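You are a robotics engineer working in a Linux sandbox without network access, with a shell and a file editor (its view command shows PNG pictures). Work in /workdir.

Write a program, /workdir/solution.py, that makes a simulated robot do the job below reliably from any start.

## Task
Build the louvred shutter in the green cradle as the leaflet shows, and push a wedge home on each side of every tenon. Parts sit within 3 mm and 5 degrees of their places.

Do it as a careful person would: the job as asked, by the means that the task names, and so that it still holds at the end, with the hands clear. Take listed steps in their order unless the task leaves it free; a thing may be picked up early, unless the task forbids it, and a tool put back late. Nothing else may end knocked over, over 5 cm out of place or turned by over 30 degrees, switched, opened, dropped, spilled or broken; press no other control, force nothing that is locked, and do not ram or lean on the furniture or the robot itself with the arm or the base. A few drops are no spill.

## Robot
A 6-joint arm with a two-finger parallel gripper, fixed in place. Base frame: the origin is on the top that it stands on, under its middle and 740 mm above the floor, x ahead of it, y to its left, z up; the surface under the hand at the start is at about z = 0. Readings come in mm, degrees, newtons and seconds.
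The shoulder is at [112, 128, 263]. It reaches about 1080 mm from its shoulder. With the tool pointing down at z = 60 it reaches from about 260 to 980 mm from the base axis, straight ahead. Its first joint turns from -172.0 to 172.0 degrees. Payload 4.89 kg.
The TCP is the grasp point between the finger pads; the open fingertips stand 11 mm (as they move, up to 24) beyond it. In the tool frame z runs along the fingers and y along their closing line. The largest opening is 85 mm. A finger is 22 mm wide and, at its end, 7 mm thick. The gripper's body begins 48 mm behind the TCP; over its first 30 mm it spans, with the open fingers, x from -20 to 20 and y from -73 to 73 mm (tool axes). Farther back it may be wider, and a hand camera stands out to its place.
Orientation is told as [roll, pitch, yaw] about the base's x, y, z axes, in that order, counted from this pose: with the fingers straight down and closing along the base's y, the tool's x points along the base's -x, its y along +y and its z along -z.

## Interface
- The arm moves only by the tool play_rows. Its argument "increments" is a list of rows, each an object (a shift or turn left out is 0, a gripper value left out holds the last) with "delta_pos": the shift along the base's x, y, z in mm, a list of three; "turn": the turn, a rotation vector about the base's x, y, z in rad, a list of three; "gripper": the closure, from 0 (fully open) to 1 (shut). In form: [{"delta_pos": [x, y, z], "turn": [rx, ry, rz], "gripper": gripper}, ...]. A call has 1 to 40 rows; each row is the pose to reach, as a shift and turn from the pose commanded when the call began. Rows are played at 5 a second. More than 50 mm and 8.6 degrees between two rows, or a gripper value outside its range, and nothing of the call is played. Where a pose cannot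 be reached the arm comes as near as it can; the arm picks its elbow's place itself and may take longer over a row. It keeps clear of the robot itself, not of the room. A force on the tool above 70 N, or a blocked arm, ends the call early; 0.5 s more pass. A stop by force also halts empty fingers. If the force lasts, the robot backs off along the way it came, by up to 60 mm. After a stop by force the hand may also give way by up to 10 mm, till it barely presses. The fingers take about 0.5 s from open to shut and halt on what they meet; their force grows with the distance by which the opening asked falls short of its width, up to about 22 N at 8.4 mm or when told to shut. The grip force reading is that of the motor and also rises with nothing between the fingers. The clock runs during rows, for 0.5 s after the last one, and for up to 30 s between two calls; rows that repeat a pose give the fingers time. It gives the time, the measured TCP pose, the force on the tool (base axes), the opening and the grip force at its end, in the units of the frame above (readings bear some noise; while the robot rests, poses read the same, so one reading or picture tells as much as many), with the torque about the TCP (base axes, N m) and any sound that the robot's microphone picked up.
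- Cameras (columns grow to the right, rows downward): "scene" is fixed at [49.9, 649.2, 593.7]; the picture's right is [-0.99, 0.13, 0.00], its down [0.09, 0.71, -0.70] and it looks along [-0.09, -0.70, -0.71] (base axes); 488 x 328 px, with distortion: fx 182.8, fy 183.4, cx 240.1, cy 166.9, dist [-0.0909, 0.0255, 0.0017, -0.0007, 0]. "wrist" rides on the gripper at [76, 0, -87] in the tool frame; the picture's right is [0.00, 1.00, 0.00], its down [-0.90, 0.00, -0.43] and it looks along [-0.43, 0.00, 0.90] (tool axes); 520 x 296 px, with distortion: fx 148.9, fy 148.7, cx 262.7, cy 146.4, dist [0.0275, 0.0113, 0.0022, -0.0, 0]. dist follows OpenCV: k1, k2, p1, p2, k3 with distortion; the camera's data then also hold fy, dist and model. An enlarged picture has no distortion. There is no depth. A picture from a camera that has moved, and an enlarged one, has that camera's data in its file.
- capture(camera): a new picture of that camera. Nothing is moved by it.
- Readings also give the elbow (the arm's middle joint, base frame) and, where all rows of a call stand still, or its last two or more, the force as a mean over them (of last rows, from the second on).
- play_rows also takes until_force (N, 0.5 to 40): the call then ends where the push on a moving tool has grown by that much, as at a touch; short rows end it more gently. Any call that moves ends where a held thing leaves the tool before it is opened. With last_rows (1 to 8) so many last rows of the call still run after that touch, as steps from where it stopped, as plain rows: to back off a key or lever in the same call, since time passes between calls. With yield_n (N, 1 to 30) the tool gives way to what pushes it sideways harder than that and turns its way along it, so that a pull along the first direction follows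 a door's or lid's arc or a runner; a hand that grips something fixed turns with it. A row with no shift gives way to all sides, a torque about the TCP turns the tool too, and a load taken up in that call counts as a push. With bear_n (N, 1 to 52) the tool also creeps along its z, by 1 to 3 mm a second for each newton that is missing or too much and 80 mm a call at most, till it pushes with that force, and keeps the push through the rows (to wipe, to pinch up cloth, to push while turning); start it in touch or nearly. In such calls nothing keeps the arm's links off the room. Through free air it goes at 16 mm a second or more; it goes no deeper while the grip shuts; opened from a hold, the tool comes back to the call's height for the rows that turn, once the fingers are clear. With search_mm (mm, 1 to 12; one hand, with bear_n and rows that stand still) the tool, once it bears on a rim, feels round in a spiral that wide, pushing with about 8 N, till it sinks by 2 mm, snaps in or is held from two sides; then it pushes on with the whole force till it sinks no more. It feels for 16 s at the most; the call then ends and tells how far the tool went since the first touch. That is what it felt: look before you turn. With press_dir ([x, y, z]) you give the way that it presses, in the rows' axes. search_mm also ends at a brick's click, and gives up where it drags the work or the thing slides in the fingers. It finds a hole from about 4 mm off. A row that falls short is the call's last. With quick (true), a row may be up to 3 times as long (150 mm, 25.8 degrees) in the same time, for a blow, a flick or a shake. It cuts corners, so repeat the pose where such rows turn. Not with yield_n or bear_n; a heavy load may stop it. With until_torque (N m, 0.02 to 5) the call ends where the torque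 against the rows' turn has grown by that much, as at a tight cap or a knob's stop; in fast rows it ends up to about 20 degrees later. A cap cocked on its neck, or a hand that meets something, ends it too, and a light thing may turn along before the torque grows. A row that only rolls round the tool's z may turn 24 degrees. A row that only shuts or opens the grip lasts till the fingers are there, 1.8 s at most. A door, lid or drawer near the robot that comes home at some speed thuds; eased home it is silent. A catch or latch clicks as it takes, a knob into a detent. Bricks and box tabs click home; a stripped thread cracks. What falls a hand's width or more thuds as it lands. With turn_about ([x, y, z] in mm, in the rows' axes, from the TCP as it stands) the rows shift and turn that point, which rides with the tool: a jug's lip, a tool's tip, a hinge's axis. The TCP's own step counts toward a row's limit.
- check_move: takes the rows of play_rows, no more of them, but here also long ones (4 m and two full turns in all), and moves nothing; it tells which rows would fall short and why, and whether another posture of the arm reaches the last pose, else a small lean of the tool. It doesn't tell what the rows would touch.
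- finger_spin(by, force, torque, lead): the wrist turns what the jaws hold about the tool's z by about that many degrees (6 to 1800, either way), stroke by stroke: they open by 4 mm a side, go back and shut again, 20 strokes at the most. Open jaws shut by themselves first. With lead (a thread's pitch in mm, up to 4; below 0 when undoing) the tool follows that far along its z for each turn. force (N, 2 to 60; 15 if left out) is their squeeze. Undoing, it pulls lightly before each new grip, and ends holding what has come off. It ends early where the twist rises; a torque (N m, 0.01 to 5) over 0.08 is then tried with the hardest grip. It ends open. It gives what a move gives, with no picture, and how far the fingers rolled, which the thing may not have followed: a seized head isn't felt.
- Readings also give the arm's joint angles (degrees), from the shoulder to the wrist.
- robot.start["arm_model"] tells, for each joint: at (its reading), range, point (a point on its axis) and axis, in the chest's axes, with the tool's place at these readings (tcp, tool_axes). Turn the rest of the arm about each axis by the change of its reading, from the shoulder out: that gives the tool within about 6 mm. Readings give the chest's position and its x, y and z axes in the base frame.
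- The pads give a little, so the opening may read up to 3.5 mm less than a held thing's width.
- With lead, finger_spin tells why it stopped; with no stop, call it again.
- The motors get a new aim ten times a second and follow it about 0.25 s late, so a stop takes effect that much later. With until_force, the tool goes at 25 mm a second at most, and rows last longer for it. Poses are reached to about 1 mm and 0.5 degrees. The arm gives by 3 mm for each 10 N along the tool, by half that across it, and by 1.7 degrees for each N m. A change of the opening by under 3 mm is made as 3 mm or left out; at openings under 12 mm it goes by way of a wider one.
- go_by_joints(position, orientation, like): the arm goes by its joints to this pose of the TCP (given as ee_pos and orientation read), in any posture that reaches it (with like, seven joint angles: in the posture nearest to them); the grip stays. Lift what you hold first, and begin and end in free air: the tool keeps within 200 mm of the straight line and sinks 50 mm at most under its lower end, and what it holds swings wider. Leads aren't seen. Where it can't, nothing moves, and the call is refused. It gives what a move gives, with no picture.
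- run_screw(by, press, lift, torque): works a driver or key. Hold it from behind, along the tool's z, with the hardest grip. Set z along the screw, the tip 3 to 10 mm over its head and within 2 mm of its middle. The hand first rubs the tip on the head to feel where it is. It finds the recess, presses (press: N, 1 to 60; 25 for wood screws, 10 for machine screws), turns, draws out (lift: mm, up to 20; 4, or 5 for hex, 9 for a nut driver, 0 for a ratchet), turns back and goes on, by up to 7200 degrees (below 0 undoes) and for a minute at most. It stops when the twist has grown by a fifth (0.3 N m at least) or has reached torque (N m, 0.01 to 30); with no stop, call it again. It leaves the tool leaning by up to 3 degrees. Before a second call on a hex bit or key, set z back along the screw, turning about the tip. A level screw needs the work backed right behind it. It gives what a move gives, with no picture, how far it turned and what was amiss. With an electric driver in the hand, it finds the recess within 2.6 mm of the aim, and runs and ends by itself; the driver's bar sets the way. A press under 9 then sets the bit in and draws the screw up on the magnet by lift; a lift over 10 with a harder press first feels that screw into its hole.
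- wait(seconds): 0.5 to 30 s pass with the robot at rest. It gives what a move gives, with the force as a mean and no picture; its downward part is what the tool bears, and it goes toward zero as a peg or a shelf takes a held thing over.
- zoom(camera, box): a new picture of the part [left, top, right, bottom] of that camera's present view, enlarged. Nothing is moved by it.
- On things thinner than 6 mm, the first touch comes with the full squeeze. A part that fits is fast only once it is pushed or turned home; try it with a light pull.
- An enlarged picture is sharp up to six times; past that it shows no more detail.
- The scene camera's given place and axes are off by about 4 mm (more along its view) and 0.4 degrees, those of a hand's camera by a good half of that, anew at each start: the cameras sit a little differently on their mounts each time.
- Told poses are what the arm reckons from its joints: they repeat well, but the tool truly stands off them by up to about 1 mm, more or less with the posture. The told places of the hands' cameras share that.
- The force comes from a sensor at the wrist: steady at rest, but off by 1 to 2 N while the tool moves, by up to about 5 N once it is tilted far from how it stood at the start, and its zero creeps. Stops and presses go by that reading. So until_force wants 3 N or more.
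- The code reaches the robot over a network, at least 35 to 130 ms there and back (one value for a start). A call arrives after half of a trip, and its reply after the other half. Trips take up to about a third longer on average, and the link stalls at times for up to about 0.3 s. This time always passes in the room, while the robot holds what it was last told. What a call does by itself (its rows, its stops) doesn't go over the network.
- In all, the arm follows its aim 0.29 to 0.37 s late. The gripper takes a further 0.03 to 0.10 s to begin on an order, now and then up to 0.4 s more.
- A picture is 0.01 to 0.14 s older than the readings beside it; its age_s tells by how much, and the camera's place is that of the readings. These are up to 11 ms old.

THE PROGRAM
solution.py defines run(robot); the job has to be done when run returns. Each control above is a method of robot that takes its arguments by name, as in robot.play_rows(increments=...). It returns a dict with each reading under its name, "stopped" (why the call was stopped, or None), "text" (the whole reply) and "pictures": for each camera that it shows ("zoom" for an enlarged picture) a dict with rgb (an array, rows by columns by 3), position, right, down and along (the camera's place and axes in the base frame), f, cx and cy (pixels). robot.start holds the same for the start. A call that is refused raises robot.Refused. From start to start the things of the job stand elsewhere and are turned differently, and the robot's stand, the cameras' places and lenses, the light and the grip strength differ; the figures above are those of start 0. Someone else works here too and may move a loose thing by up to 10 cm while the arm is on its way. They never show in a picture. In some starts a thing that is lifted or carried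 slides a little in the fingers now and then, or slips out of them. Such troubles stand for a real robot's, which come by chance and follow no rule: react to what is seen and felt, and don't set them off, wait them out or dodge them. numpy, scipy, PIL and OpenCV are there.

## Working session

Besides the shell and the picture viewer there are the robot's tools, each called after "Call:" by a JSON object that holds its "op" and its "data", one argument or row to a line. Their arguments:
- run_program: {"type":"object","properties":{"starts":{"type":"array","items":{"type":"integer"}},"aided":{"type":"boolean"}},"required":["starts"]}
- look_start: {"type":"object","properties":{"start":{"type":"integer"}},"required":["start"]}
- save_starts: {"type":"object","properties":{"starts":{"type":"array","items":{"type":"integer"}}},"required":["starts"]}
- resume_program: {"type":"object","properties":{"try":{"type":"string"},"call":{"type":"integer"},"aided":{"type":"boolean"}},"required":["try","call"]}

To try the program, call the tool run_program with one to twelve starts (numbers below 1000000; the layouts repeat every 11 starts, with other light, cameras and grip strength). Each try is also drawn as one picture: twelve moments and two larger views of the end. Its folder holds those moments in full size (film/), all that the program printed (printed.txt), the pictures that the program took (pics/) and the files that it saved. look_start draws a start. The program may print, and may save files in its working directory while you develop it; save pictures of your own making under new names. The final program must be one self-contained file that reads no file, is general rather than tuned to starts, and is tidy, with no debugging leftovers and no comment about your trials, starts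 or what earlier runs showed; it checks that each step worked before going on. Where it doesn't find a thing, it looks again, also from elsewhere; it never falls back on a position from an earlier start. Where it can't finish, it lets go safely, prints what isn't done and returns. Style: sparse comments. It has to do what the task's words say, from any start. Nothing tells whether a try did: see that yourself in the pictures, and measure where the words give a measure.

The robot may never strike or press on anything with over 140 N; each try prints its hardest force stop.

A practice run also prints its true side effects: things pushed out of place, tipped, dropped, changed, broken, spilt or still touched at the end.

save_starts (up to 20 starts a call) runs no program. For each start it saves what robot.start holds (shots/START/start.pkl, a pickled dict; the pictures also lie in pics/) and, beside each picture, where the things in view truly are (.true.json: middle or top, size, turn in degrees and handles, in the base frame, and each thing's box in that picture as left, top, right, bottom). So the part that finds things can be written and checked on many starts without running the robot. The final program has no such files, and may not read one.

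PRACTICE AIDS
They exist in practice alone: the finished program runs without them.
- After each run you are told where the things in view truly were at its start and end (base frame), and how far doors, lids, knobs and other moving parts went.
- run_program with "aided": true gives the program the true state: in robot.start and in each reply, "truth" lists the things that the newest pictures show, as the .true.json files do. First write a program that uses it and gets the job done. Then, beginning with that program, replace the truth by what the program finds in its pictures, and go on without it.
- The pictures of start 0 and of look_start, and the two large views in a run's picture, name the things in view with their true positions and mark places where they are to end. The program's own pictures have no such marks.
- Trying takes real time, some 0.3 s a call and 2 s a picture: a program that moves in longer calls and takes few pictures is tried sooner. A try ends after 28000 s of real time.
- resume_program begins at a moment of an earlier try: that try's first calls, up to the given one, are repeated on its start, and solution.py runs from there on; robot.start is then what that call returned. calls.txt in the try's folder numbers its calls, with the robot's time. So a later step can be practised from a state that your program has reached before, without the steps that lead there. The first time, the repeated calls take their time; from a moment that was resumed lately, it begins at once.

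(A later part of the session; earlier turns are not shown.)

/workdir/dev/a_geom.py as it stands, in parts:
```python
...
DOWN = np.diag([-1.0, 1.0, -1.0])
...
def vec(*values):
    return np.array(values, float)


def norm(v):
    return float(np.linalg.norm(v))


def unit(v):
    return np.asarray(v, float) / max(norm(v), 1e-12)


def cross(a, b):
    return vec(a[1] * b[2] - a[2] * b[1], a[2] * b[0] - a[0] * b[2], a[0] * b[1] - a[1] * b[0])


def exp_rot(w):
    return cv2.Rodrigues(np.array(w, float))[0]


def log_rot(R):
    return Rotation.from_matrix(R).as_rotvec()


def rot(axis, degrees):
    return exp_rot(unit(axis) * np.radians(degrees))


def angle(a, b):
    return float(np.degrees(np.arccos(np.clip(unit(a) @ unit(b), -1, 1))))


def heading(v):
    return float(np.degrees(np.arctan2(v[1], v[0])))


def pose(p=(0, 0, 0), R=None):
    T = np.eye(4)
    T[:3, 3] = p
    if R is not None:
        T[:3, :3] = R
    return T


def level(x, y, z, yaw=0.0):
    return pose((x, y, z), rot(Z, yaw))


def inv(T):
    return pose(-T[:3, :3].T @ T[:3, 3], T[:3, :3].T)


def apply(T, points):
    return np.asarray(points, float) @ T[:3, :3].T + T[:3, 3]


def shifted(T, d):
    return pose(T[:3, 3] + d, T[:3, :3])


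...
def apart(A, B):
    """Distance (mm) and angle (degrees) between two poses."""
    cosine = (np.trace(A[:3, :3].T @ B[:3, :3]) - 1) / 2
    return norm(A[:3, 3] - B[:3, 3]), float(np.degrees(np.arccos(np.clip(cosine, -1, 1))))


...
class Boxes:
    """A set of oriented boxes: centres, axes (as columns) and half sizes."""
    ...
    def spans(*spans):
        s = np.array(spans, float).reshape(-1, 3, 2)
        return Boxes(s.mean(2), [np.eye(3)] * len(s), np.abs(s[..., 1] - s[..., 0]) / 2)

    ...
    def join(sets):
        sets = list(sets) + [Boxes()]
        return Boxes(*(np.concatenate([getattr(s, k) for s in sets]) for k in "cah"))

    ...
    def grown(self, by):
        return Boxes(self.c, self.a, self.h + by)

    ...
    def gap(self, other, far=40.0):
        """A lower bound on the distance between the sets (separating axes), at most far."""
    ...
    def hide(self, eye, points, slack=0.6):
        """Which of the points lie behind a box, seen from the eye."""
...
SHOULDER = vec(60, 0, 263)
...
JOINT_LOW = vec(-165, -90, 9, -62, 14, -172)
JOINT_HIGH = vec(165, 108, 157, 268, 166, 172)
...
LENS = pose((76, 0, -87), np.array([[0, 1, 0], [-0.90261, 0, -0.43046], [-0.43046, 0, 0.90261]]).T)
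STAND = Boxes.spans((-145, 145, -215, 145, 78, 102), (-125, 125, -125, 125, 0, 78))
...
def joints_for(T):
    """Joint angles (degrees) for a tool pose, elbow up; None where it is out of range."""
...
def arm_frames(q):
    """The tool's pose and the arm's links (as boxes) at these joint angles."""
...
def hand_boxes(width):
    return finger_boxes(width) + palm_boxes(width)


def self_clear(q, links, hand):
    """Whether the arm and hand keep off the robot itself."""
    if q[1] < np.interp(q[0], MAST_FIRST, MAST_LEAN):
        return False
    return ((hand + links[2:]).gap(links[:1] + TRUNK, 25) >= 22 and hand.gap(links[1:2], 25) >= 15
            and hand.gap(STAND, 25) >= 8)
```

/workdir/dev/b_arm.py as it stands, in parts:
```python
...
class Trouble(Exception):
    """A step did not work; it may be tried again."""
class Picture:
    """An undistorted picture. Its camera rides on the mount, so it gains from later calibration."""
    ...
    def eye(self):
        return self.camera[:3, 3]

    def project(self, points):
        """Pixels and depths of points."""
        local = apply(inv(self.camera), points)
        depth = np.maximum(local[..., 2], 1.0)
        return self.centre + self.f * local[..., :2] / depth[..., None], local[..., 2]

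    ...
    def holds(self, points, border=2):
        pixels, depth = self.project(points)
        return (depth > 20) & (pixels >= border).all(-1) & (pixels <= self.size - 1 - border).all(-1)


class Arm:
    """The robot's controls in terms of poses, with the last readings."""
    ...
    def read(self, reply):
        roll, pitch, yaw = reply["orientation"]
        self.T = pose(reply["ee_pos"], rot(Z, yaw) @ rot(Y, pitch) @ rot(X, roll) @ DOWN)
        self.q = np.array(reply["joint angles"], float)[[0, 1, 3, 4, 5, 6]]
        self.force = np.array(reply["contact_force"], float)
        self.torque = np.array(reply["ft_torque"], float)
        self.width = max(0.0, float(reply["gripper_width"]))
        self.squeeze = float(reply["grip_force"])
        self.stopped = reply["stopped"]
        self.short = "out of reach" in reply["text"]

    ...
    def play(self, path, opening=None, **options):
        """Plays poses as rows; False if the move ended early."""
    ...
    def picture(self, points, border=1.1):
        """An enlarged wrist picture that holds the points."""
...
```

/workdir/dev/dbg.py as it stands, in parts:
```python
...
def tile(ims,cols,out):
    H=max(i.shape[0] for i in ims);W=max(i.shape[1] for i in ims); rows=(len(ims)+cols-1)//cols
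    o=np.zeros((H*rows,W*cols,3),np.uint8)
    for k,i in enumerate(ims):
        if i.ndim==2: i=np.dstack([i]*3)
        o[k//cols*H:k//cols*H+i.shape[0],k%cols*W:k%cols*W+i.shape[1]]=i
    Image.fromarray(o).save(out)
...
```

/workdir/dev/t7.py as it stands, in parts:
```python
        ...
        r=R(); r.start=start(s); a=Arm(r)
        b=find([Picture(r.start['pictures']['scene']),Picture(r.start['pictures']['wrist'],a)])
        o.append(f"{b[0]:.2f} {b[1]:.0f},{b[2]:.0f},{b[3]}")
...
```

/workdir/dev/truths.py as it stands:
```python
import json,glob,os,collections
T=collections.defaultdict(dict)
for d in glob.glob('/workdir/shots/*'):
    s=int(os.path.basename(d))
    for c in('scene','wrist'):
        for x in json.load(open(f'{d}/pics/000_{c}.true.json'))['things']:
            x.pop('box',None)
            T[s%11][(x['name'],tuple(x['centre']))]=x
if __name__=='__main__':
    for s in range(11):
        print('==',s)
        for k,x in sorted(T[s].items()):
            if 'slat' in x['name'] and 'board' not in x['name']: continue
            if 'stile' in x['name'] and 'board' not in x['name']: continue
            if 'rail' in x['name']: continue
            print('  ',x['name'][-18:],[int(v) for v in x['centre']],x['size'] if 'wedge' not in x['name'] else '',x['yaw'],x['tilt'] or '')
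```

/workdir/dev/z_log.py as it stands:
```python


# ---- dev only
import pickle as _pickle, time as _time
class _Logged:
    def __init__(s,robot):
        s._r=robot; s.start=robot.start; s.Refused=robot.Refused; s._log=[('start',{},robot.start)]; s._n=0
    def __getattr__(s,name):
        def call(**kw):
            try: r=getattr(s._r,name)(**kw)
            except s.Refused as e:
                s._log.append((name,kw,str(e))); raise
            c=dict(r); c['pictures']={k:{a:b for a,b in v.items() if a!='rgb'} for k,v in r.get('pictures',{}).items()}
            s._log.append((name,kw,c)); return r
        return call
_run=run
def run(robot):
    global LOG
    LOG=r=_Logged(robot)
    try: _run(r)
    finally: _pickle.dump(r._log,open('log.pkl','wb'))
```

```bash
cd /workdir/dev && cat > c_kit.py <<'EOF'
# ---------------------------------------------------------------- the kit


class Shape:
    """A thing's bulk (boxes) and the edges by which it is recognised."""

    def __init__(self, *spans):
        self.solid = Boxes.spans(*spans)
        self.edges = np.zeros((0, 5, 3))

    def add(self, T, a, b, one, two, dark=(0, 0, 0)):
        """An edge from a to b between two faces (their normals); dark points into a hole."""
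        edge = np.vstack([apply(T, [a, b]), np.array([one, two, dark], float) @ T[:3, :3].T])
        self.edges = np.concatenate([self.edges, edge[None]])

    def loft(self, *rings, T=np.eye(4)):
        """A body through rectangles (z, half x, half y), from the lowest up."""
        loops = [ring(hx, hy, z) for z, hx, hy in rings]
        faces = [[-Z] * 4]
        for low, high in zip(loops, loops[1:]):
            faces.append([unit(cross(low[k] - low[k - 1], high[k] - low[k])) for k in range(4)])
            if low[0, 2] != high[0, 2]:
                for k in range(4):
                    self.add(T, low[k - 1], high[k - 1], faces[-1][k - 1], faces[-1][k])
        faces.append([Z] * 4)
        for loop, below, above in zip(loops, faces, faces[1:]):
            for k in range(4):
                self.add(T, loop[k - 1], loop[k], below[k], above[k])
        return self

    def holes(self, places, hx, hy):
        for T in places:
            loop = ring(hx, hy, 0)
            for k in range(4):
                self.add(T, loop[k - 1], loop[k], Z, Z, -unit(loop[k - 1] + loop[k]))
        return self

    def plate(self, outline, z):
        """The upper edges of an upright body with this outline (anticlockwise)."""
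        loop = [vec(x, y, z) for x, y in outline]
        for k in range(len(loop)):
            self.add(np.eye(4), loop[k - 1], loop[k], Z, unit(cross(loop[k] - loop[k - 1], Z)))
        return self


def ring(hx, hy, z):
    return np.array([(hx, hy, z), (-hx, hy, z), (-hx, -hy, z), (hx, -hy, z)], float)


def outline(x0, x1, y0, y1):
    return [(x1, y1), (x0, y1), (x0, y0), (x1, y0)]


EOF
cat > d_fit.py <<'EOF'
# ---------------------------------------------------------------- fitting shapes to pictures


def freedom(frame, shifts, turns):
    """Twists about the frame's origin, one for each free axis, as large as they are in doubt."""
    twists = [np.r_[s * frame[:3, k], 0, 0, 0] for k, s in enumerate(shifts) if s]
    for k, s in enumerate(turns):
        if s:
            w = np.radians(s) * frame[:3, k]
            twists.append(np.r_[cross(frame[:3, 3], w), w])
    return np.array(twists).reshape(-1, 6)


def resting(T, shift, turn, rise=0.0, tip=0.0):
    return freedom(pose(T[:3, 3]), (shift, shift, rise), (tip, tip, turn))


def twisted(T, twist):
    v, w = twist[:3], twist[3:]
    return pose(T[:3, 3] + v + cross(w, T[:3, 3]), exp_rot(w) @ T[:3, :3])


def edge_points(shape, T, picture, others):
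    """Visible points along the shape's edges, with their edge's direction and number."""
    edges = shape.edges
    a, b = apply(T, edges[:, 0]), apply(T, edges[:, 1])
    sight = picture.eye - (a + b) / 2
    distance = np.linalg.norm(sight, axis=1)
    facing = np.einsum("nij,nj->ni", edges[:, 2:4] @ T[:3, :3].T, sight / distance[:, None])
    pixels = np.linalg.norm(picture.project(a)[0] - picture.project(b)[0], axis=1)
    counts = np.where((facing.max(1) > 0.04) & (pixels > 5), np.clip(pixels / 7, 1, 40), 0).astype(int)
    which = np.repeat(np.arange(len(edges)), counts)
    share = np.concatenate([(np.arange(n) + 0.8) / (n + 0.6) for n in counts])
    points = a[which] + (b - a)[which] * share[:, None]
    seen = picture.holds(points, 4)
    seen[seen] = ~(shape.solid.grown(-0.4).at(T) + others + picture.hand).hide(picture.eye, points[seen])
    which = which[seen]
    along = (b - a)[which] / np.linalg.norm(b - a, axis=1)[which, None]
    return points[seen], along, edges[which, 4] @ T[:3, :3].T, which


class Sighting:
    """The contrast steps that a picture shows across a shape's predicted edges."""

    def __init__(self, shape, T, picture, others, twists, spread):
        points, along, dark, which = edge_points(shape, T, picture, others)
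        self.count = len(points)
        if not self.count:
            return
        camera = picture.camera
        pixels, depth = picture.project(points)
        tangent = picture.project(points + 0.1 * along)[0] - pixels
        tangent /= np.maximum(np.linalg.norm(tangent, axis=1, keepdims=True), 1e-9)
        self.normal = normal = np.c_[-tangent[:, 1], tangent[:, 0]]
        local = np.c_[normal * picture.f, -((pixels - picture.centre) * normal).sum(1)] / depth[:, None]
        slope = local @ camera[:3, :3].T
        self.by_twist = np.c_[slope, np.cross(points, slope)] @ twists.T
        self.by_mount = -np.c_[local, np.cross(apply(inv(camera), points), local)]
        self.scale = picture.f / depth
        self.weight = np.minimum(1.0, 5.0 / np.bincount(which)[which])
        self.pixels, self.which = pixels, which

        reach = int(np.clip(spread * np.linalg.norm(self.by_twist, axis=1).max() + 5, 6, 70))
        steps = np.arange(-reach, reach + 0.1, 0.5)
        if "smooth" not in picture.cache:
            picture.cache["smooth"] = cv2.GaussianBlur(picture.rgb.astype(np.float32), (0, 0), 0.6)
        profile = 0
        for side in (-1.5, 0, 1.5):
            at = ((pixels + side * tangent)[:, None] + normal[:, None] * steps[:, None]).astype(np.float32)
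            profile = profile + cv2.remap(picture.cache["smooth"], at[..., 0], at[..., 1], cv2.INTER_CUBIC,
                                          borderMode=cv2.BORDER_REPLICATE) / 3
        change = 2 * ndimage.gaussian_filter1d(profile, 1.4, axis=1, order=1, mode="nearest")
        size = np.linalg.norm(change, axis=2)
        darker = -np.sign(change.sum(2))
        strength = size / (size + 4 + 0.04 * profile.mean(2))
        strength[darker * np.sign((slope * dark).sum(1))[:, None] < 0] = 0
        left, middle, right = size[:, :-2], size[:, 1:-1], size[:, 2:]
        strength = np.where((middle > left) & (middle >= right), strength[:, 1:-1], 0) ** 2
        offset = steps[1:-1] + 0.25 * (left - right) / np.minimum(left - 2 * middle + right, -1e-6)
        best = np.argsort(-strength, axis=1)[:, :3 + reach // 8]
        self.offset, self.strength, self.darker = (np.take_along_axis(v, best, 1)
                                                   for v in (offset, strength, darker[:, 1:-1]))

    def match(self, predicted, width):
        return self.strength * np.exp(-0.5 * ((self.offset - predicted[..., None]) / width) ** 2)


class Fit:
    """A shape's pose from its edges in pictures: T, and support (the share of edges found)."""

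    MOUNT_DOUBT = np.r_[2.5, 2.5, 2.5, np.radians([0.25] * 3)]

    def __init__(self, shape, T, pictures, twists, others=Boxes(), search=True, calibrate=False):
        self.T, self.support, self.count = T, 0.0, 0
        moved, mount = np.zeros(len(twists)), np.zeros(6)
        for stage in range(0 if search else 1, 4):
            seen = [Sighting(shape, self.T, p, others, twists, (2.5, 0.7, 0.0, 0.0)[stage]) for p in pictures]
            self.seen = seen = [s for s in seen if s.count]
            self.count = sum(s.count for s in seen)
            if self.count < 6:
                self.support = 0.0
                return
            if stage == 0:
                moved = self.search(seen, len(twists))
            else:
                step, change = self.settle(seen, moved, mount if calibrate else None, stage)
                moved = moved + step
                if calibrate:
                    mount += change
                    change = change * self.MOUNT_DOUBT
                    pictures[0].arm.mount = pictures[0].arm.mount @ pose(change[:3], exp_rot(change[3:]))
            self.T = twisted(T, moved @ twists)
        self.moved = norm(moved)

    @staticmethod
    def search(seen, count):
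        """The step within the doubt that brings most edges onto contrast."""
        random = np.random.default_rng(0)
        doubt = max(np.sqrt((s.by_twist ** 2).sum(1).mean()) for s in seen)
        trials, size = np.vstack([np.zeros(count), 1.2 * random.normal(size=(900, count))]), 0.3
        for _ in range(5):
            width = max(1.2, 0.8 * size * doubt)
            score = sum(s.match(trials @ s.by_twist[::2 if s.count > 160 else 1].T, width,).max(2)
                        @ np.sqrt(s.weight[::2 if s.count > 160 else 1]) for s in seen)
            trials = trials[np.argsort(-score * (1 - 0.012 * (trials ** 2).sum(1)))[:12]]
            best = trials[0]
            trials = np.vstack([trials, np.repeat(trials, 25, 0) + size * random.normal(size=(300, count))])
            size *= 0.55
        return best

    def settle(self, seen, moved, mount, stage):
        """Least squares on the nearest steps. Each picture may be a little bloated and shifted."""
        count = len(moved)
        first = count + (0 if mount is None else 6)
        known = np.zeros(first + 3 * len(seen))
        known[:first] = moved if mount is None else np.r_[moved, mount]
        x = np.zeros_like(known)
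        for width in ((3.0, 2.2, 1.6), (1.8, 1.3, 1.0), (1.3, 1.0, 0.9, 0.9))[stage - 1]:
            lhs, rhs, found, total = np.eye(len(x)), -known, 0.0, 0.0
            for k, s in enumerate(seen):
                J = np.zeros((s.count, len(x)))
                J[:, :count] = s.by_twist
                if mount is not None:
                    J[:, count:first] = s.by_mount * self.MOUNT_DOUBT
                if len(seen) > 1:
                    J[:, first + 3 * k:first + 3 * k + 2] = 0.25 * s.normal * s.scale[:, None]
                match = s.match(J @ x, width + 0.3)
                pick = np.arange(s.count), match.argmax(1)
                J[:, first + 3 * k + 2] = 0.4 * s.darker[pick]
                s.miss = s.offset[pick] - J @ x
                match = s.strength[pick] * np.exp(-0.5 * (s.miss / width) ** 2)
                s.trust = match / (match + 0.12)
                w = s.weight * s.trust * np.sqrt(s.strength[pick]) / 0.5 ** 2
                lhs, rhs = lhs + J.T @ (J * w[:, None]), rhs + J.T @ (w * s.offset[pick])
                found, total = found + np.sqrt(s.weight) @ s.trust, total + np.sqrt(s.weight).sum()
            x = np.linalg.solve(lhs, rhs)
        self.support = found / total
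        self.doubt = np.sqrt(np.diag(np.linalg.inv(lhs))[:count])
        return x[:count], x[count:first]


EOF
python3 - <<'EOF'
import re
s=open('/workdir/dev/d_fit.py').read()
s=s.replace("""            score = sum(s.match(trials @ s.by_twist[::2 if s.count > 160 else 1].T, width,).max(2)
                        @ np.sqrt(s.weight[::2 if s.count > 160 else 1]) for s in seen)
""","""            score = sum(s.match(trials @ s.by_twist.T, width).max(2) @ np.sqrt(s.weight) for s in seen)
""")
s=s.replace("""        return self.strength * np.exp(-0.5 * ((self.offset - predicted[..., None]) / width) ** 2)""",
"""        miss = (self.offset - predicted[..., None].astype(np.float32)) / np.float32(width)
        return self.strength * np.exp(-0.5 * miss * miss)""")
s=s.replace("(np.take_along_axis(v, best, 1)\n","(np.take_along_axis(v, best, 1).astype(np.float32)\n")
open('/workdir/dev/d_fit.py','w').write(s)
EOF
cat > lib.py <<'EOF'
# offline helper: from lib import *
import sys,os; sys.path.insert(0,'/workdir/dev')
from dbg import *
for _f in ('a_geom','b_arm','c_kit','c_parts','d_fit','d_find','e_plan','f_job'):
    if os.path.exists(f'/workdir/dev/{_f}.py'): exec(compile(open(f'/workdir/dev/{_f}.py').read(),f'/workdir/dev/{_f}.py','exec'))
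class FakeArm:
    def __init__(s): s.mount=np.eye(4); s.width=85.
def loadpic(path,arm):
    d=json.load(open(path+'.json')); d['rgb']=np.array(Image.open(path+'.png').convert('RGB'))
    return Picture(d,arm)
def runpics(run,arm=None):
    """{call number: Picture}"""
    arm=arm or FakeArm(); L=pickle.load(open(f'/workdir/runs/{run}/log.pkl','rb')); out={}
    for k,(name,kw,r) in enumerate(L):
        if isinstance(r,str): continue
        if 'gripper_width' in r: arm.width=max(0,r['gripper_width'])
        for c in r.get('pictures',{}):
            f=f'/workdir/runs/{run}/pics/{k:03d}_{c}'
            if os.path.exists(f+'.png') and not (c=='scene' or kw.get('camera')=='scene'): out[k]=loadpic(f,arm)
    return out
def show(pic,items=(),s=2,fit=None,text=None):
    im=cv2.resize(pic.rgb,None,fx=s,fy=s,interpolation=cv2.INTER_CUBIC)
    for it in items:
        shape,T=it[:2]; col=it[2] if len(it)>2 else (0,255,0)
        P=edge_points(shape,T,pic,it[3] if len(it)>3 else Boxes())[0]
        for uv in (pic.project(P)[0]+.5)*s-.5: cv2.circle(im,tuple(np.round(uv*8).astype(int)),7,col,-1,cv2.LINE_AA,3)
    if text: cv2.putText(im,text,(4,14),0,.5,(255,255,0),1,cv2.LINE_AA)
    return im
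def fmt(T): return f"{np.round(T[:3,3],2)} rv{np.degrees(log_rot(T[:3,:3])).round(2)}"
def rect(pic,F,xr,yr,k=4,grid=10):
    """rectified view in the xy plane of frame F"""
    gx,gy=np.meshgrid(np.arange(xr[0],xr[1],1/k),np.arange(yr[1],yr[0],-1/k))
    uv=pic.project(apply(F,np.dstack([gx,gy,0*gx])))[0].astype(np.float32)
    im=cv2.remap(pic.rgb,uv[...,0],uv[...,1],cv2.INTER_CUBIC)
    if grid:
        for x in range(int(np.ceil(xr[0]/grid))*grid,xr[1],grid):
            for y in range(int(np.ceil((yr[0]+1)/grid))*grid,yr[1],grid):
                cv2.circle(im,(int((x-xr[0])*k),int((yr[1]-y)*k)),2 if x%(5*grid)==0 and y%(5*grid)==0 else 0,(255,0,255) if x and y else (0,255,255),-1)
    return im
EOF
cat > t8.py <<'EOF'
from lib import *
from truths import T as TT
P=runpics('012_start7'); print(list(P))
lower=Shape((-160,160,-17,17,-15,15)).loft((-15,160,17),(15,160,17)).holes([level(x,0,15) for x in(-138,0,138)],10.25,6.25).holes([level(s*x,0,15,45) for s in(-1,1) for x in(33,57,81,105)],16,3.5)
t=[x for x in TT[7].values() if x['name']=='lower stile'][0]; print(t)
T0=level(*(np.array(t['centre'])+[3,-2,0]),t['yaw']+1.5)
import time; t0=time.time()
f=Fit(lower,T0,[P[11]],resting(T0,4,2)); print(time.time()-t0,fmt(f.T),f.support,f.count,f.doubt)
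f2=Fit(lower,T0,[P[5]],resting(T0,4,2)); print(fmt(f2.T),f2.support,f2.count,f2.doubt)
C=level(610,115,12,45)
S=np.mean([x['centre'] for x in TT[7].values() if x['name']=='oak slat'],0); y=[x['yaw'] for x in TT[7].values() if x['name']=='oak slat'][0]
tile([show(P[11],[(lower,f.T)],1.6),rect(P[5],C,(-210,210),(-100,100),2),rect(P[7],level(S[0],S[1],22,y),(-130,200),(-180,180),2),rect(P[11],f.T@level(0,0,-1,90),(-160,160),(-180,180),2)],2,'../pics/m.png')
EOF
python3 t8.py
```

```text
[0]
{'name': 'lower stile', 'centre': [832.0, 387.0, 23.0], 'size': [320.0, 34.0, 30.0], 'yaw': -53.0, 'tilt': 0, 'foot_top_z': [8.0, 38.0]}Traceback (most recent call last):
  File "/workdir/dev/t8.py", line 8, in <module>
    f=Fit(lower,T0,[P[11]],resting(T0,4,2)); print(time.time()-t0,fmt(f.T),f.support,f.count,f.doubt)
                    ~^^^^
KeyError: 11
```

View /workdir/pics/m.png

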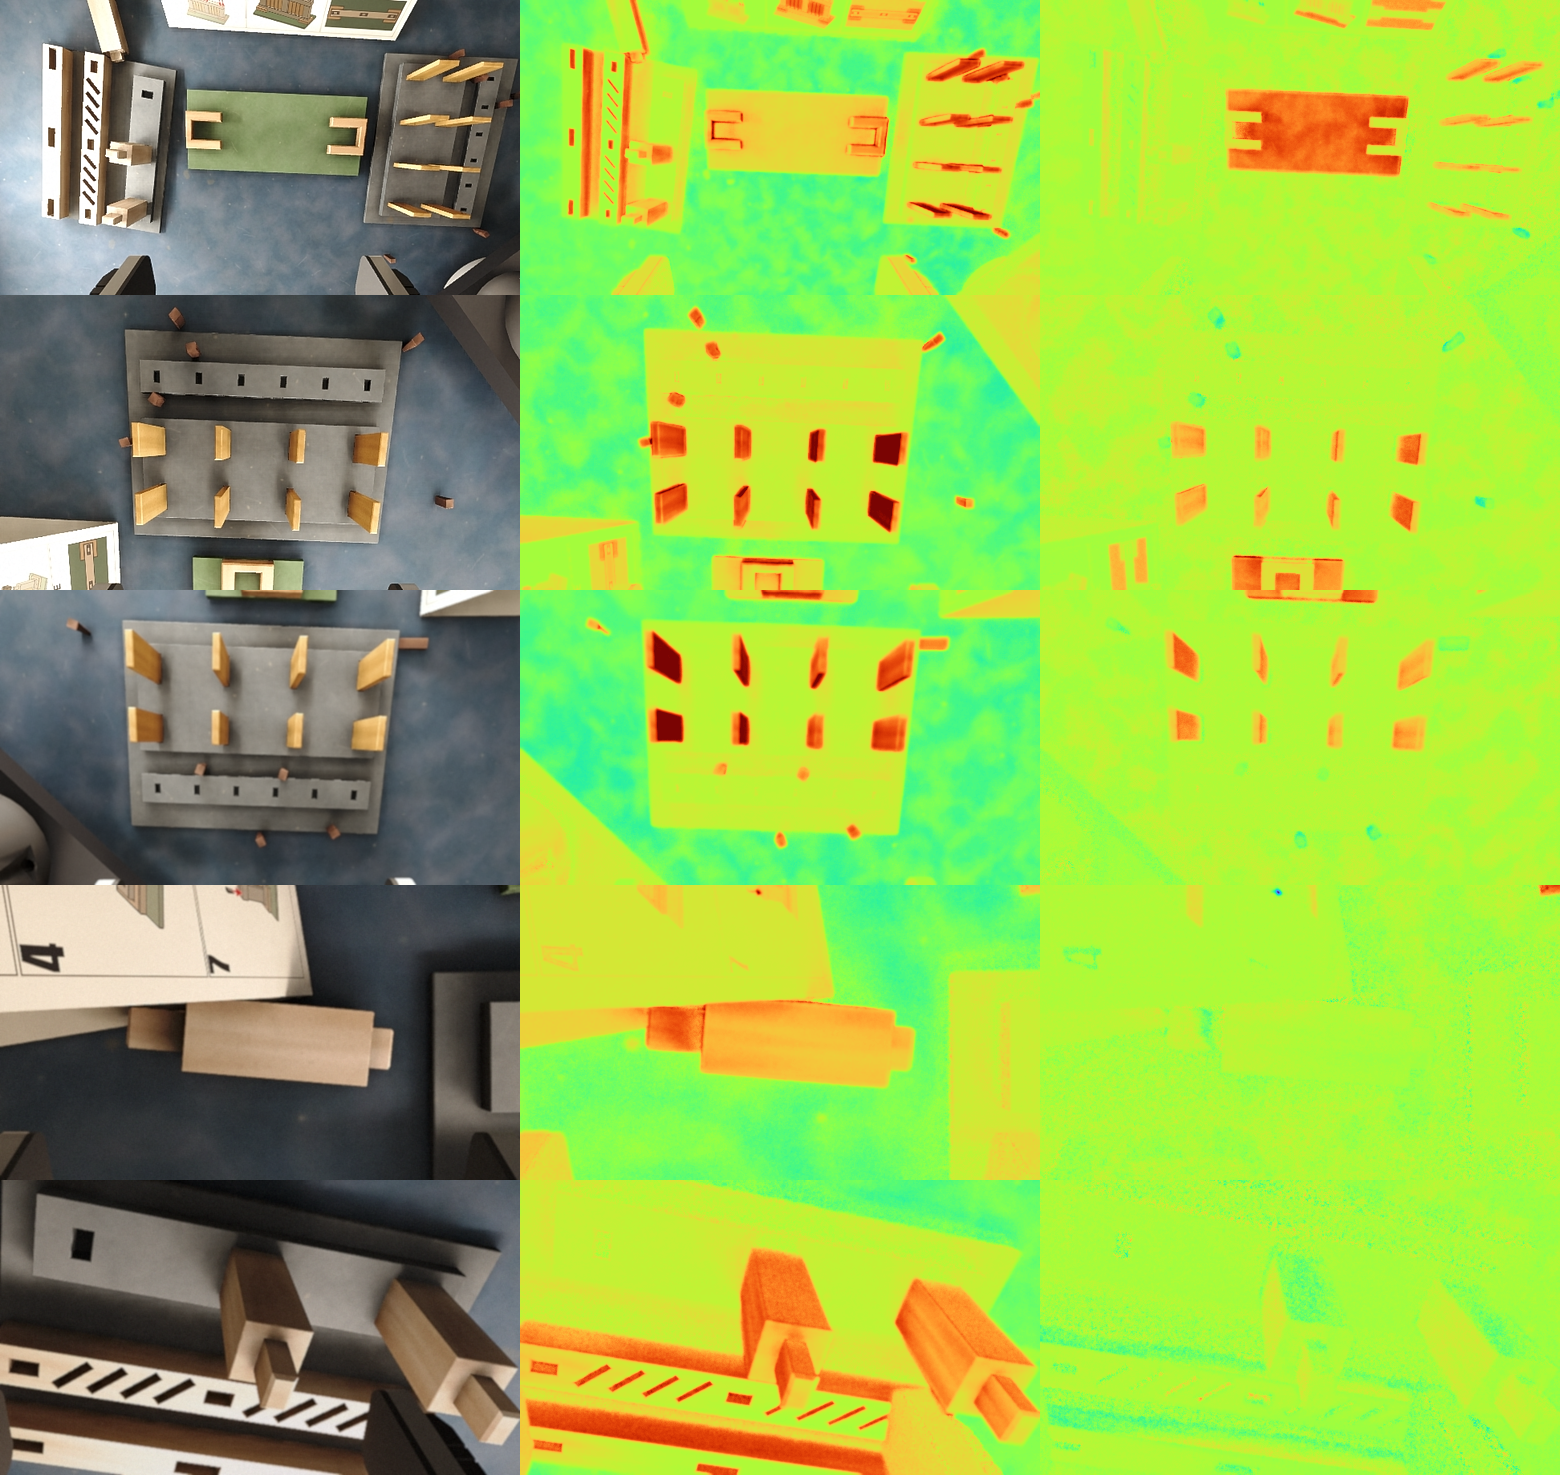

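```bash
cd /workdir/dev && cat ../runs/012_start7/calls.txt | cut -c1-120; python3 - <<'EOF'
s=open('lib.py').read()
a=s.index('def runpics'); b=s.index('def show')
s=s[:a]+'''def runpics(run,arm=None):
    """{file number: Picture}; .reading = last reply with a pose"""
    arm=arm or FakeArm(); L=pickle.load(open(f'/workdir/runs/{run}/log.pkl','rb')); out={}
    files=[f[:-4] for f in sorted(glob.glob(f'/workdir/runs/{run}/pics/*.png'),key=lambda f:int(os.path.basename(f).split('_')[0])) if not os.path.basename(f).startswith('000')]
    last=None
    for k,(name,kw,r) in enumerate(L):
        if isinstance(r,str): continue
        if 'gripper_width' in r: arm.width=max(0,r['gripper_width']); last=r
        if name in('capture','zoom') and files:
            f=files.pop(0); n=int(os.path.basename(f).split('_')[0])
            out[n]=loadpic(f,None if kw.get('camera')=='scene' else arm); out[n].reading=last
    return out
def reading_pose(r):
    ro,pi,ya=r['orientation']; return pose(r['ee_pos'],rot(Z,ya)@rot(Y,pi)@rot(X,ro)@DOWN)
if os.path.exists('/workdir/pics/m.png'): os.remove('/workdir/pics/m.png')
'''+s[b:]
open('lib.py','w').write(s)
EOF
python3 t8.py
```

```text
1 1.1 s play_rows
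2 8.3 s play_rows
3 8.4 s capture
4 8.6 s zoom
5 11.6 s play_rows
6 11.7 s zoom
7 20.6 s play_rows
8 22.2 s play_rows
9 22.3 s zoom
[4, 5, 7, 11]
{'name': 'lower stile', 'centre': [832.0, 387.0, 23.0], 'size': [320.0, 34.0, 30.0], 'yaw': -53.0, 'tilt': 0, 'foot_top_z': [8.0, 38.0]}
0.03417563438415527 [834.66 392.09  23.  ] rv[  0.     0.   -52.81] 0.8747711651550253 167 [0.02736873 0.02022741 0.02825066]
[838.97 385.93  23.  ] rv[  0.     0.   -52.88] 0.8601043897298332 121 [0.06601857 0.04251535 0.05795291]
```

View /workdir/pics/m.png

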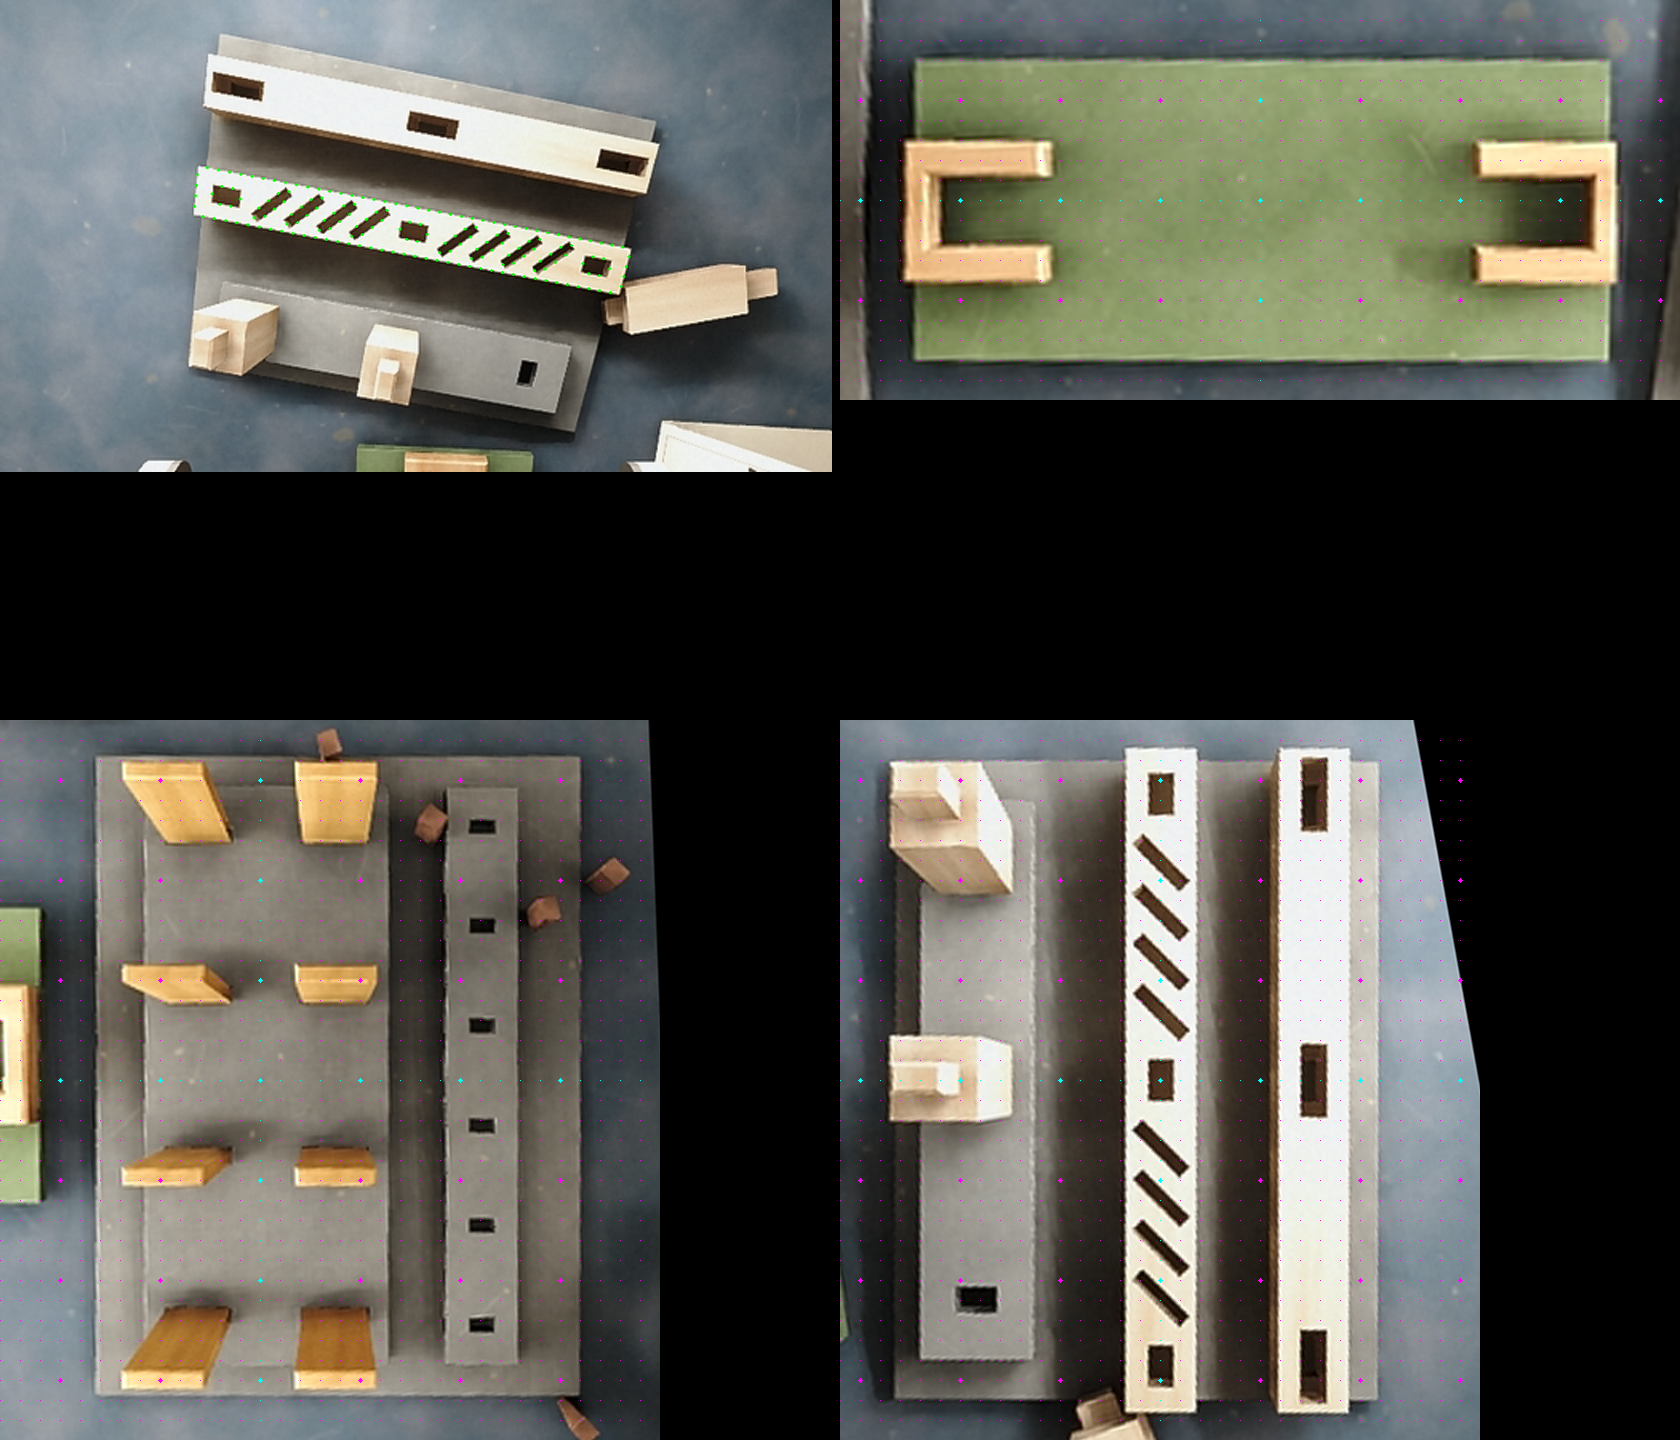

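```bash
cd /workdir/dev && cat > c_parts.py <<'EOF'
MORTISES = (-138.0, 0.0, 138.0)
SLOTS = (-105.0, -81.0, -57.0, -33.0, 33.0, 57.0, 81.0, 105.0)
LOWER = Shape((-160, 160, -17, 17, -15, 15)).loft((-15, 160, 17), (15, 160, 17))
LOWER.holes([level(x, 0, 15) for x in MORTISES], 10.25, 6.25).holes([level(x, 0, 15, 45) for x in SLOTS], 16, 3.5)
UPPER = Shape((-160, 160, -17, 17, -15, 15)).loft((-15, 160, 17), (15, 160, 17))
UPPER.holes([level(x, 0, 15) for x in MORTISES], 17.8, 6.4)
SLAT = Shape((-16, 16, -3.3, 3.3, -55.5, 55.5))
SLAT.loft((-55.5, 14.8, 2.1), (-54.3, 16, 3.3), (54.3, 16, 3.3), (55.5, 14.8, 2.1))
RAIL = Shape((-18, 18, -17, 17, -54.5, 38.5), (-10, 10, -6, 6, -66.5, 66.5))
RAIL.loft((-66.5, 10, 6), (-54.5, 10, 6)).loft((-54.5, 18, 17), (38.5, 18, 17)).loft((38.5, 10, 6), (66.5, 10, 6))
WEDGE = Shape((-4.5, 4.5, -6, 6, 6, 17), (-3.7, 3.7, -6, 6, -6, 6), (-2.8, 2.8, -6, 6, -17, -6))
WEDGE.loft((-17, 2.15, 6), (17, 4.5, 6))

CRADLE = Shape((-175, 175, -75, 75, 0, 12), *[(s * 100, s * 175, t * 17.5, t * 34, 12, 32) for s in (-1, 1) for t in (-1, 1)],
               *[(s * 160.5, s * 175, -34, 34, 12, 32) for s in (-1, 1)]).plate(outline(-175, 175, -75, 75), 12)
LEAFLET = Shape((-210, 210, -20, 96, 0, 130), (-210, 210, 20, 96, 130, 265), (-210, 210, -96, -20, 0, 60), (-210, 210, -70, 20, 60, 200))


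EOF
cat > e_plan.py <<'EOF'
# ---------------------------------------------------------------- moving clear of things

TABLE = Boxes.spans((-1500, 1500, -1500, 1500, -60, 0))
# Space that is left to the room, in the cradle's frame: the walls, the shelf and its brackets.
ROOM = Boxes.spans((-1200, 1200, 385, 700, 0, 1500), (-1200, 1200, 115, 700, 570, 1000),
                   (-1200, 1200, 240, 700, 440, 570), (-900, -650, -900, 700, 0, 1500), (650, 900, -900, 700, 0, 1500))
MARGIN = 22.0


class Thing:
    def __init__(self, name, shape, T):
        self.name, self.shape, self.T = name, shape, T

    @property
    def solid(self):
        return self.shape.solid.at(self.T)

    @property
    def place(self):
        return self.T[:3, 3]


def tool_turn(yaw, pitch=0.0, roll=0.0):
    return rot(Z, yaw) @ rot(Y, pitch) @ rot(X, roll) @ DOWN


class Pilot:
    """Knows what stands where and finds free ways for the arm."""

    def __init__(self, arm):
        self.arm = arm
        self.things, self.room, self.unseen = [], Boxes(), Boxes()
        self.held, self.grip = None, None

    def bulk(self, *but):
        return Boxes.join(t.solid for t in self.things if t not in but and t is not self.held)

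    def obstacles(self, *but):
        return self.bulk(*but) + self.room + self.unseen + TABLE

    def load(self):
        return self.held.shape.solid.at(self.grip) if self.held else Boxes()

    @staticmethod
    def slack(q, hand, obstacles):
        """How far the arm and the hand (boxes in the tool's frame) keep off the obstacles."""
        if q is None:
            return -np.inf
        T, links = arm_frames(q)
        hand = hand.at(T)
        if not self_clear(q, links, hand):
            return -np.inf
        return min(hand.gap(obstacles, MARGIN), links[1:].gap(obstacles, MARGIN + 8) - 8)

    def route(self, goal, width):
        """Joint angles along a free way to the goal, or None."""
        hand, obstacles = hand_boxes(width) + self.load(), self.obstacles()
        start, ends = self.arm.aim, [joints_for(self.arm.aim), joints_for(goal)]
        if ends[0] is None:
            ends[0] = self.arm.q
        gaps = [self.slack(q, hand, obstacles) for q in ends]
        if gaps[1] < 1:
            return None

        def free(a, b):
            steps = int(np.abs((b - a) * (1, 1, 1, 0.5, 0.5, 0.25)).max() / 1.5) + 1
            for k in sorted(range(1, steps + 1), key=lambda k: -(k & -k)):
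                q = a + (b - a) * k / steps
                p = arm_frames(q)[0][:3, 3]
                near = [norm(p - T[:3, 3]) for T in (start, goal)]
                need = min(MARGIN - 1, *(gap - 1 + 0.12 * max(0, d - 25) for gap, d in zip(gaps, near)))
                if self.slack(q, hand, obstacles) < (need if np.isfinite(need) or near[0] < 60 else 1):
                    return False
            return True

        def raised(T, height):
            inward = unit((SHOULDER - T[:3, 3]) * (1, 1, 0))
            for pull in (0, 0.3, 0.7, -0.4):
                q = joints_for(shifted(T, max(0, height - T[2, 3]) * (Z + pull * inward)))
                if self.slack(q, hand, obstacles) > -np.inf:
                    return q

        def ways():
            yield ends
            for height in range(90, 420, 40):
                yield [ends[0], raised(start, height), raised(goal, height), ends[1]]
            random = np.random.default_rng(1)
            for _ in range(250):
                a, b = (raised(T, T[2, 3] + random.choice([0, 50, 120])) for T in (start, goal))
                if a is not None and b is not None:
                    share = random.uniform(0.1, 0.9, 6)
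                    via = a + (b - a) * share + random.normal(size=6) * (15, 15, 15, 15, 8, 20)
                    yield [ends[0], a, np.clip(via, JOINT_LOW + 2, JOINT_HIGH - 2), b, ends[1]]

        for way in ways():
            if all(q is not None for q in way) and all(free(a, b) for a, b in zip(way, way[1:])):
                return way
        return None

    def travel(self, goal, opening=None):
        """Goes to the goal through free air, starting and ending softly."""
        arm = self.arm
        way = self.route(goal, arm.width if opening is None else max(arm.width, opening))
        if way is None:
            raise Trouble("no free way")
        fine = [way[0]] + [a + (b - a) * k / 24 for a, b in zip(way, way[1:]) for k in range(1, 25)]
        poses = [arm_frames(q)[0] for q in fine]
        rows = np.cumsum([1e-6] + [max(np.array(apart(A, B)) / (46, 8)) + 1e-6 for A, B in zip(poses, poses[1:])])
        count = int(np.ceil(rows[-1] + 1.5))
        pace = np.minimum(1.0, 0.2 + 0.45 * np.minimum(np.arange(count) + 0.5, np.arange(count)[::-1]))
        marks = np.cumsum(pace) / pace.sum() * rows[-1]
        path = [arm_frames([np.interp(m, rows, joint) for joint in np.transpose(fine)])[0] for m in marks[:-1]]
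        if not arm.play(path + [goal], opening):
            raise Trouble("the way was cut short")

    def viewpoints(self, points, distance, direction=-Z, but=(), yaws=range(0, 360, 15)):
        """Tool poses from which the camera sees the points from about that direction, best first."""
        points = np.reshape(points, (-1, 3))
        middle = (points.min(0) + points.max(0)) / 2
        hand, obstacles, bulk = hand_boxes(self.arm.width) + self.load(), self.obstacles(), self.bulk(*but)
        options = []
        for yaw, pitch, roll in itertools.product(yaws, (0, 12, -14, 26, -28, 40), (0, 16, -16)):
            R = tool_turn(yaw, pitch, roll)
            axes = R @ LENS[:3, :3]
            local = unit(direction) @ axes
            flat = np.clip(local[:2] / max(local[2], 0.1), (-0.4, -0.55), (0.4, -0.22))
            ray = axes @ unit([*flat, 1])
            T = pose(middle - distance * ray - R @ LENS[:3, 3], R)
            q = joints_for(T)
            if q is not None:
                turn = np.abs(q - self.arm.q).max()
                options.append((angle(ray, direction) + 0.12 * (abs(pitch) + abs(roll)) + 0.08 * turn, T, q))
        options.sort(key=lambda option: option[0])
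        ranked = []
        for cost, T, q in options:
            if len(ranked) > 2 and cost > ranked[2][0]:
                break
            if self.slack(q, hand, obstacles) < MARGIN - 4:
                continue
            camera = T @ LENS
            local = apply(inv(camera), points)
            hidden = (bulk + hand.grown(3).at(T) + STAND + arm_frames(q)[1][:2]).hide(camera[:3, 3], points, 3.0)
            hidden |= (np.abs(local[:, :2]) > local[:, 2:] * (1.5, 0.85)).any(1)
            ranked = sorted(ranked + [(cost + 90 * hidden.mean(), T)], key=lambda option: option[0])
        return [T for _, T in ranked[:4]]

    def look(self, points, distance, direction=-Z, but=(), **limits):
        """Goes where the points can be seen and takes their picture."""
        for stretch in (1.0, 1.3, 0.8, 1.7):
            for T in self.viewpoints(points, distance * stretch, direction, but, **limits):
                if self.route(T, self.arm.width) is not None:
                    self.travel(T)
                    return self.arm.picture(points)
        raise Trouble("no place to look from")


EOF
cat > d_find.py <<'EOF'
# ---------------------------------------------------------------- finding things by colour

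CELL = 5.0


def tints(picture):
    """Logarithms of the red, green and blue."""
    if "tints" not in picture.cache:
        picture.cache["tints"] = np.log(cv2.GaussianBlur(picture.rgb, (0, 0), 0.7) + np.float32(8)).transpose(2, 0, 1)
    return picture.cache["tints"]


def sample(picture, field, points):
    """The field's values where the points show, and zero where they don't."""
    at = picture.project(points)[0].astype(np.float32)
    return cv2.remap(np.float32(field), at[..., 0], at[..., 1], cv2.INTER_LINEAR) * picture.holds(points)


def find_cradle(pictures):
    """The green plate's rough pose (its y away from the robot), or None."""
    x, y = np.meshgrid(np.arange(-700, 1100, CELL), np.arange(-1000, 1000, CELL))
    grid, evidence = np.dstack([x, y, np.full_like(x, 10)]), 0
    for picture in pictures:
        r, g, b = tints(picture)
        green = (g > r) & (2 * g - r - b > 0.27) & (r > b)
        evidence = evidence + sample(picture, 1.1 * green - 1.0 * (b - r > 0.04) - 0.1, grid)
    evidence = np.float32(np.clip(evidence, -1, 1.3))
    kx, ky = np.meshgrid(*[np.arange(-45, 46) * CELL] * 2)
    best, found = 0.35, None
    for yaw in range(0, 180, 3):
        u, v = np.abs(np.dstack([kx, ky]) @ rot(Z, yaw)[:2, :2]).transpose(2, 0, 1)
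        inside = (u < 175) & (v < 75)
        around = (u < 195) & (v < 100) & ~inside
        score = (cv2.filter2D(evidence, -1, np.float32(inside))
                 - 0.5 * cv2.filter2D(np.maximum(evidence, -0.3), -1, np.float32(around))) / inside.sum()
        if score.max() > best:
            k = np.unravel_index(score.argmax(), score.shape)
            away = (rot(Z, yaw) @ Y) @ grid[k] > 0
            best, found = score.max(), level(x[k], y[k], 0, yaw if away else yaw + 180)
    return found


EOF
cat > e6.py <<'EOF'
def rectpts(T,x0,x1,y0,y1,z=0): return apply(T,[(x,y,z) for x in (x0,(x0+x1)/2,x1) for y in (y0,(y0+y1)/2,y1)])
def run(robot):
    a=Arm(robot); p=Pilot(a)
    C=find_cradle([Picture(robot.start['pictures']['scene']),Picture(robot.start['pictures']['wrist'],a)])
    p.room=ROOM.at(C); p.things=[Thing('cradle',CRADLE,C),Thing('leaflet',LEAFLET,C@level(0,280,0))]
    p.unseen=Boxes.spans((-650,-190,-400,400,0,145),(190,650,-400,400,0,145)).at(C)
    h=heading(C[:3,0]); cx,cy=C[:3,0],C[:3,1]
    def look(P,d,dirn=-Z,**k):
        try:
            p.look(P,d,dirn,but=p.things,**k); a.wait(1.0); a.picture(P)
        except Trouble as e: print('trouble',e)
    plate=rectpts(C,-180,180,-80,80,12)
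    look(rectpts(C,-520,520,-200,250),520)
    for y in (90,270): look(plate,260,yaws=[h+y])
    look(plate,300,yaws=[h+0,h+180])
    for s in (1,-1):
        U=rectpts(C,s*100,s*180,-40,40,25)
        look(U,170,-Z+s*cx*0.45)
        look(U,170,-Z+cy*0.5)
    look(apply(C,[(x,y,z) for x in(-215,215) for y,z in((185,0),(320,265))]),450,-Z+cy*0.8)
    look(rectpts(C,230,560,-260,260),430)
    look(rectpts(C,230,560,-200,200),380,-Z+cx*0.5)
    look(rectpts(C,-520,-190,-260,260),430)
    look(rectpts(C,-520,-190,-200,200),380,-Z-cx*0.5)
EOF
cat > mk.sh <<'EOF'
#!/bin/bash
# mk.sh extra...  -> solution.py with logger
cd /workdir/dev; cat a_geom.py b_arm.py c_kit.py c_parts.py d_fit.py d_find.py e_plan.py "$@" z_log.py > ../solution.py; python3 -m py_compile ../solution.py && echo built
EOF
chmod +x mk.sh; ./mk.sh e6.py
cat > fake.py <<'EOF'
# kinematic dry run of solution.py: no pictures rendered
import sys,copy,time; sys.path.insert(0,'/workdir/dev')
from dbg import start
import numpy as np
from scipy.spatial.transform import Rotation
class Fake:
    class Refused(Exception): pass
    def __init__(s,n,g):
        s.g=g; s.start=start(n); s.r=dict(s.start); s.T=g['pose'](s.r['ee_pos'],g['tool_turn'](0)); s.rows=0; s.trace=[]
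    def play_rows(s,increments,**k):
        g=s.g; T0=s.T
        for r in increments:
            T=g['pose'](T0[:3,3]+r['delta_pos'],g['exp_rot'](r['turn'])@T0[:3,:3]); d=g['apart'](s.T,T); assert d[0]<=50 and d[1]<=8.6,d; s.T=T; s.rows+=1; s.trace.append(T)
        q=g['joints_for'](s.T); s.r=dict(s.r,ee_pos=s.T[:3,3],orientation=Rotation.from_matrix(s.T[:3,:3]@g['DOWN']).as_euler('xyz',degrees=True),gripper_width=85*(1-r['gripper']))
        s.r['joint angles']=np.insert(q,2,0); print('move',len(increments),s.T[:3,3].round(),s.r['orientation'].round(),'maxz',round(max(t[2,3] for t in s.trace[-len(increments):]))); return s.r
    def wait(s,seconds): return s.r
    def zoom(s,camera,box): return {'pictures':{'zoom':s.start['pictures']['wrist']}}
if __name__=='__main__':
    g={}; exec(open('/workdir/solution.py').read(),g)
    for n in sys.argv[1:]:
        t=time.time(); f=Fake(int(n),g); g['_run'](f); print(n,'rows',f.rows,time.time()-t)
EOF
python3 fake.py 9 7
```

```text
built
move 26 [363.  93. 419.] [  -0.   12. -135.] maxz 458
move 22 [416. 137. 199.] [ 4. 13. 32.] maxz 413
move 4 [425. 155. 171.] [-0. 12. 45.] maxz 211
move 22 [350.  78. 174.] [   2.   10. -121.] maxz 182
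move 3 [345.  75. 171.] [  -0.   12. -135.] maxz 173
move 13 [454.  46. 193.] [ -0.  26. -45.] maxz 195
move 16 [505. 102.  96.] [-16.  -0.  45.] maxz 190
move 7 [455.  54. 111.] [  0. -14.  75.] maxz 111
move 8 [372. 235.  96.] [16.  0. 45.] maxz 109
move 10 [309. 144.  92.] [ -0.  -0. -15.] maxz 96
move 11 [458. 149. 443.] [  0. -28.  30.] maxz 443
move 18 [ 704. -204.  329.] [ -0.  12. -45.] maxz 446
move 6 [ 611. -111.  274.] [  0. -14. -45.] maxz 321
move 24 [119. 420. 243.] [ -0.  12. 105.] maxz 269
move 23 [258. 238. 221.] [ -0.  40. -60.] maxz 242
9 rows 213 11.140260219573975
move 19 [588. 137. 419.] [  0.  12. 135.] maxz 419
move 23 [650. 105. 174.] [  3.  11. -30.] maxz 462
move 3 [650.  75. 171.] [  0.  12. -45.] maxz 173
move 22 [578. 150. 170.] [ -2.  10. 120.] maxz 171
move 3 [570. 155. 171.] [  0.  12. 135.] maxz 171
move 14 [679. 184. 193.] [-0. 26. 45.] maxz 193
move 6 [589.  73.  69.] [-0. 26. 15.] maxz 179
move 5 [534.  86.  92.] [ 0.  0. 15.] maxz 92
move 10 [730. 128.  96.] [ 16.   0. -45.] maxz 96
move 7 [680. 176. 111.] [  0. -14. -75.] maxz 111
move 10 [644.  42. 443.] [  0. -28. -60.] maxz 443
move 17 [ 307. -222.  332.] [  16.   12. -135.] maxz 430
move 6 [ 384. -111.  274.] [   0.  -14. -135.] maxz 325
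move 23 [838. 309. 332.] [  16.   12. -135.] maxz 403
move 21 [757. 218. 218.] [  16.   40. -105.] maxz 587
7 rows 189 3.5041260719299316
```

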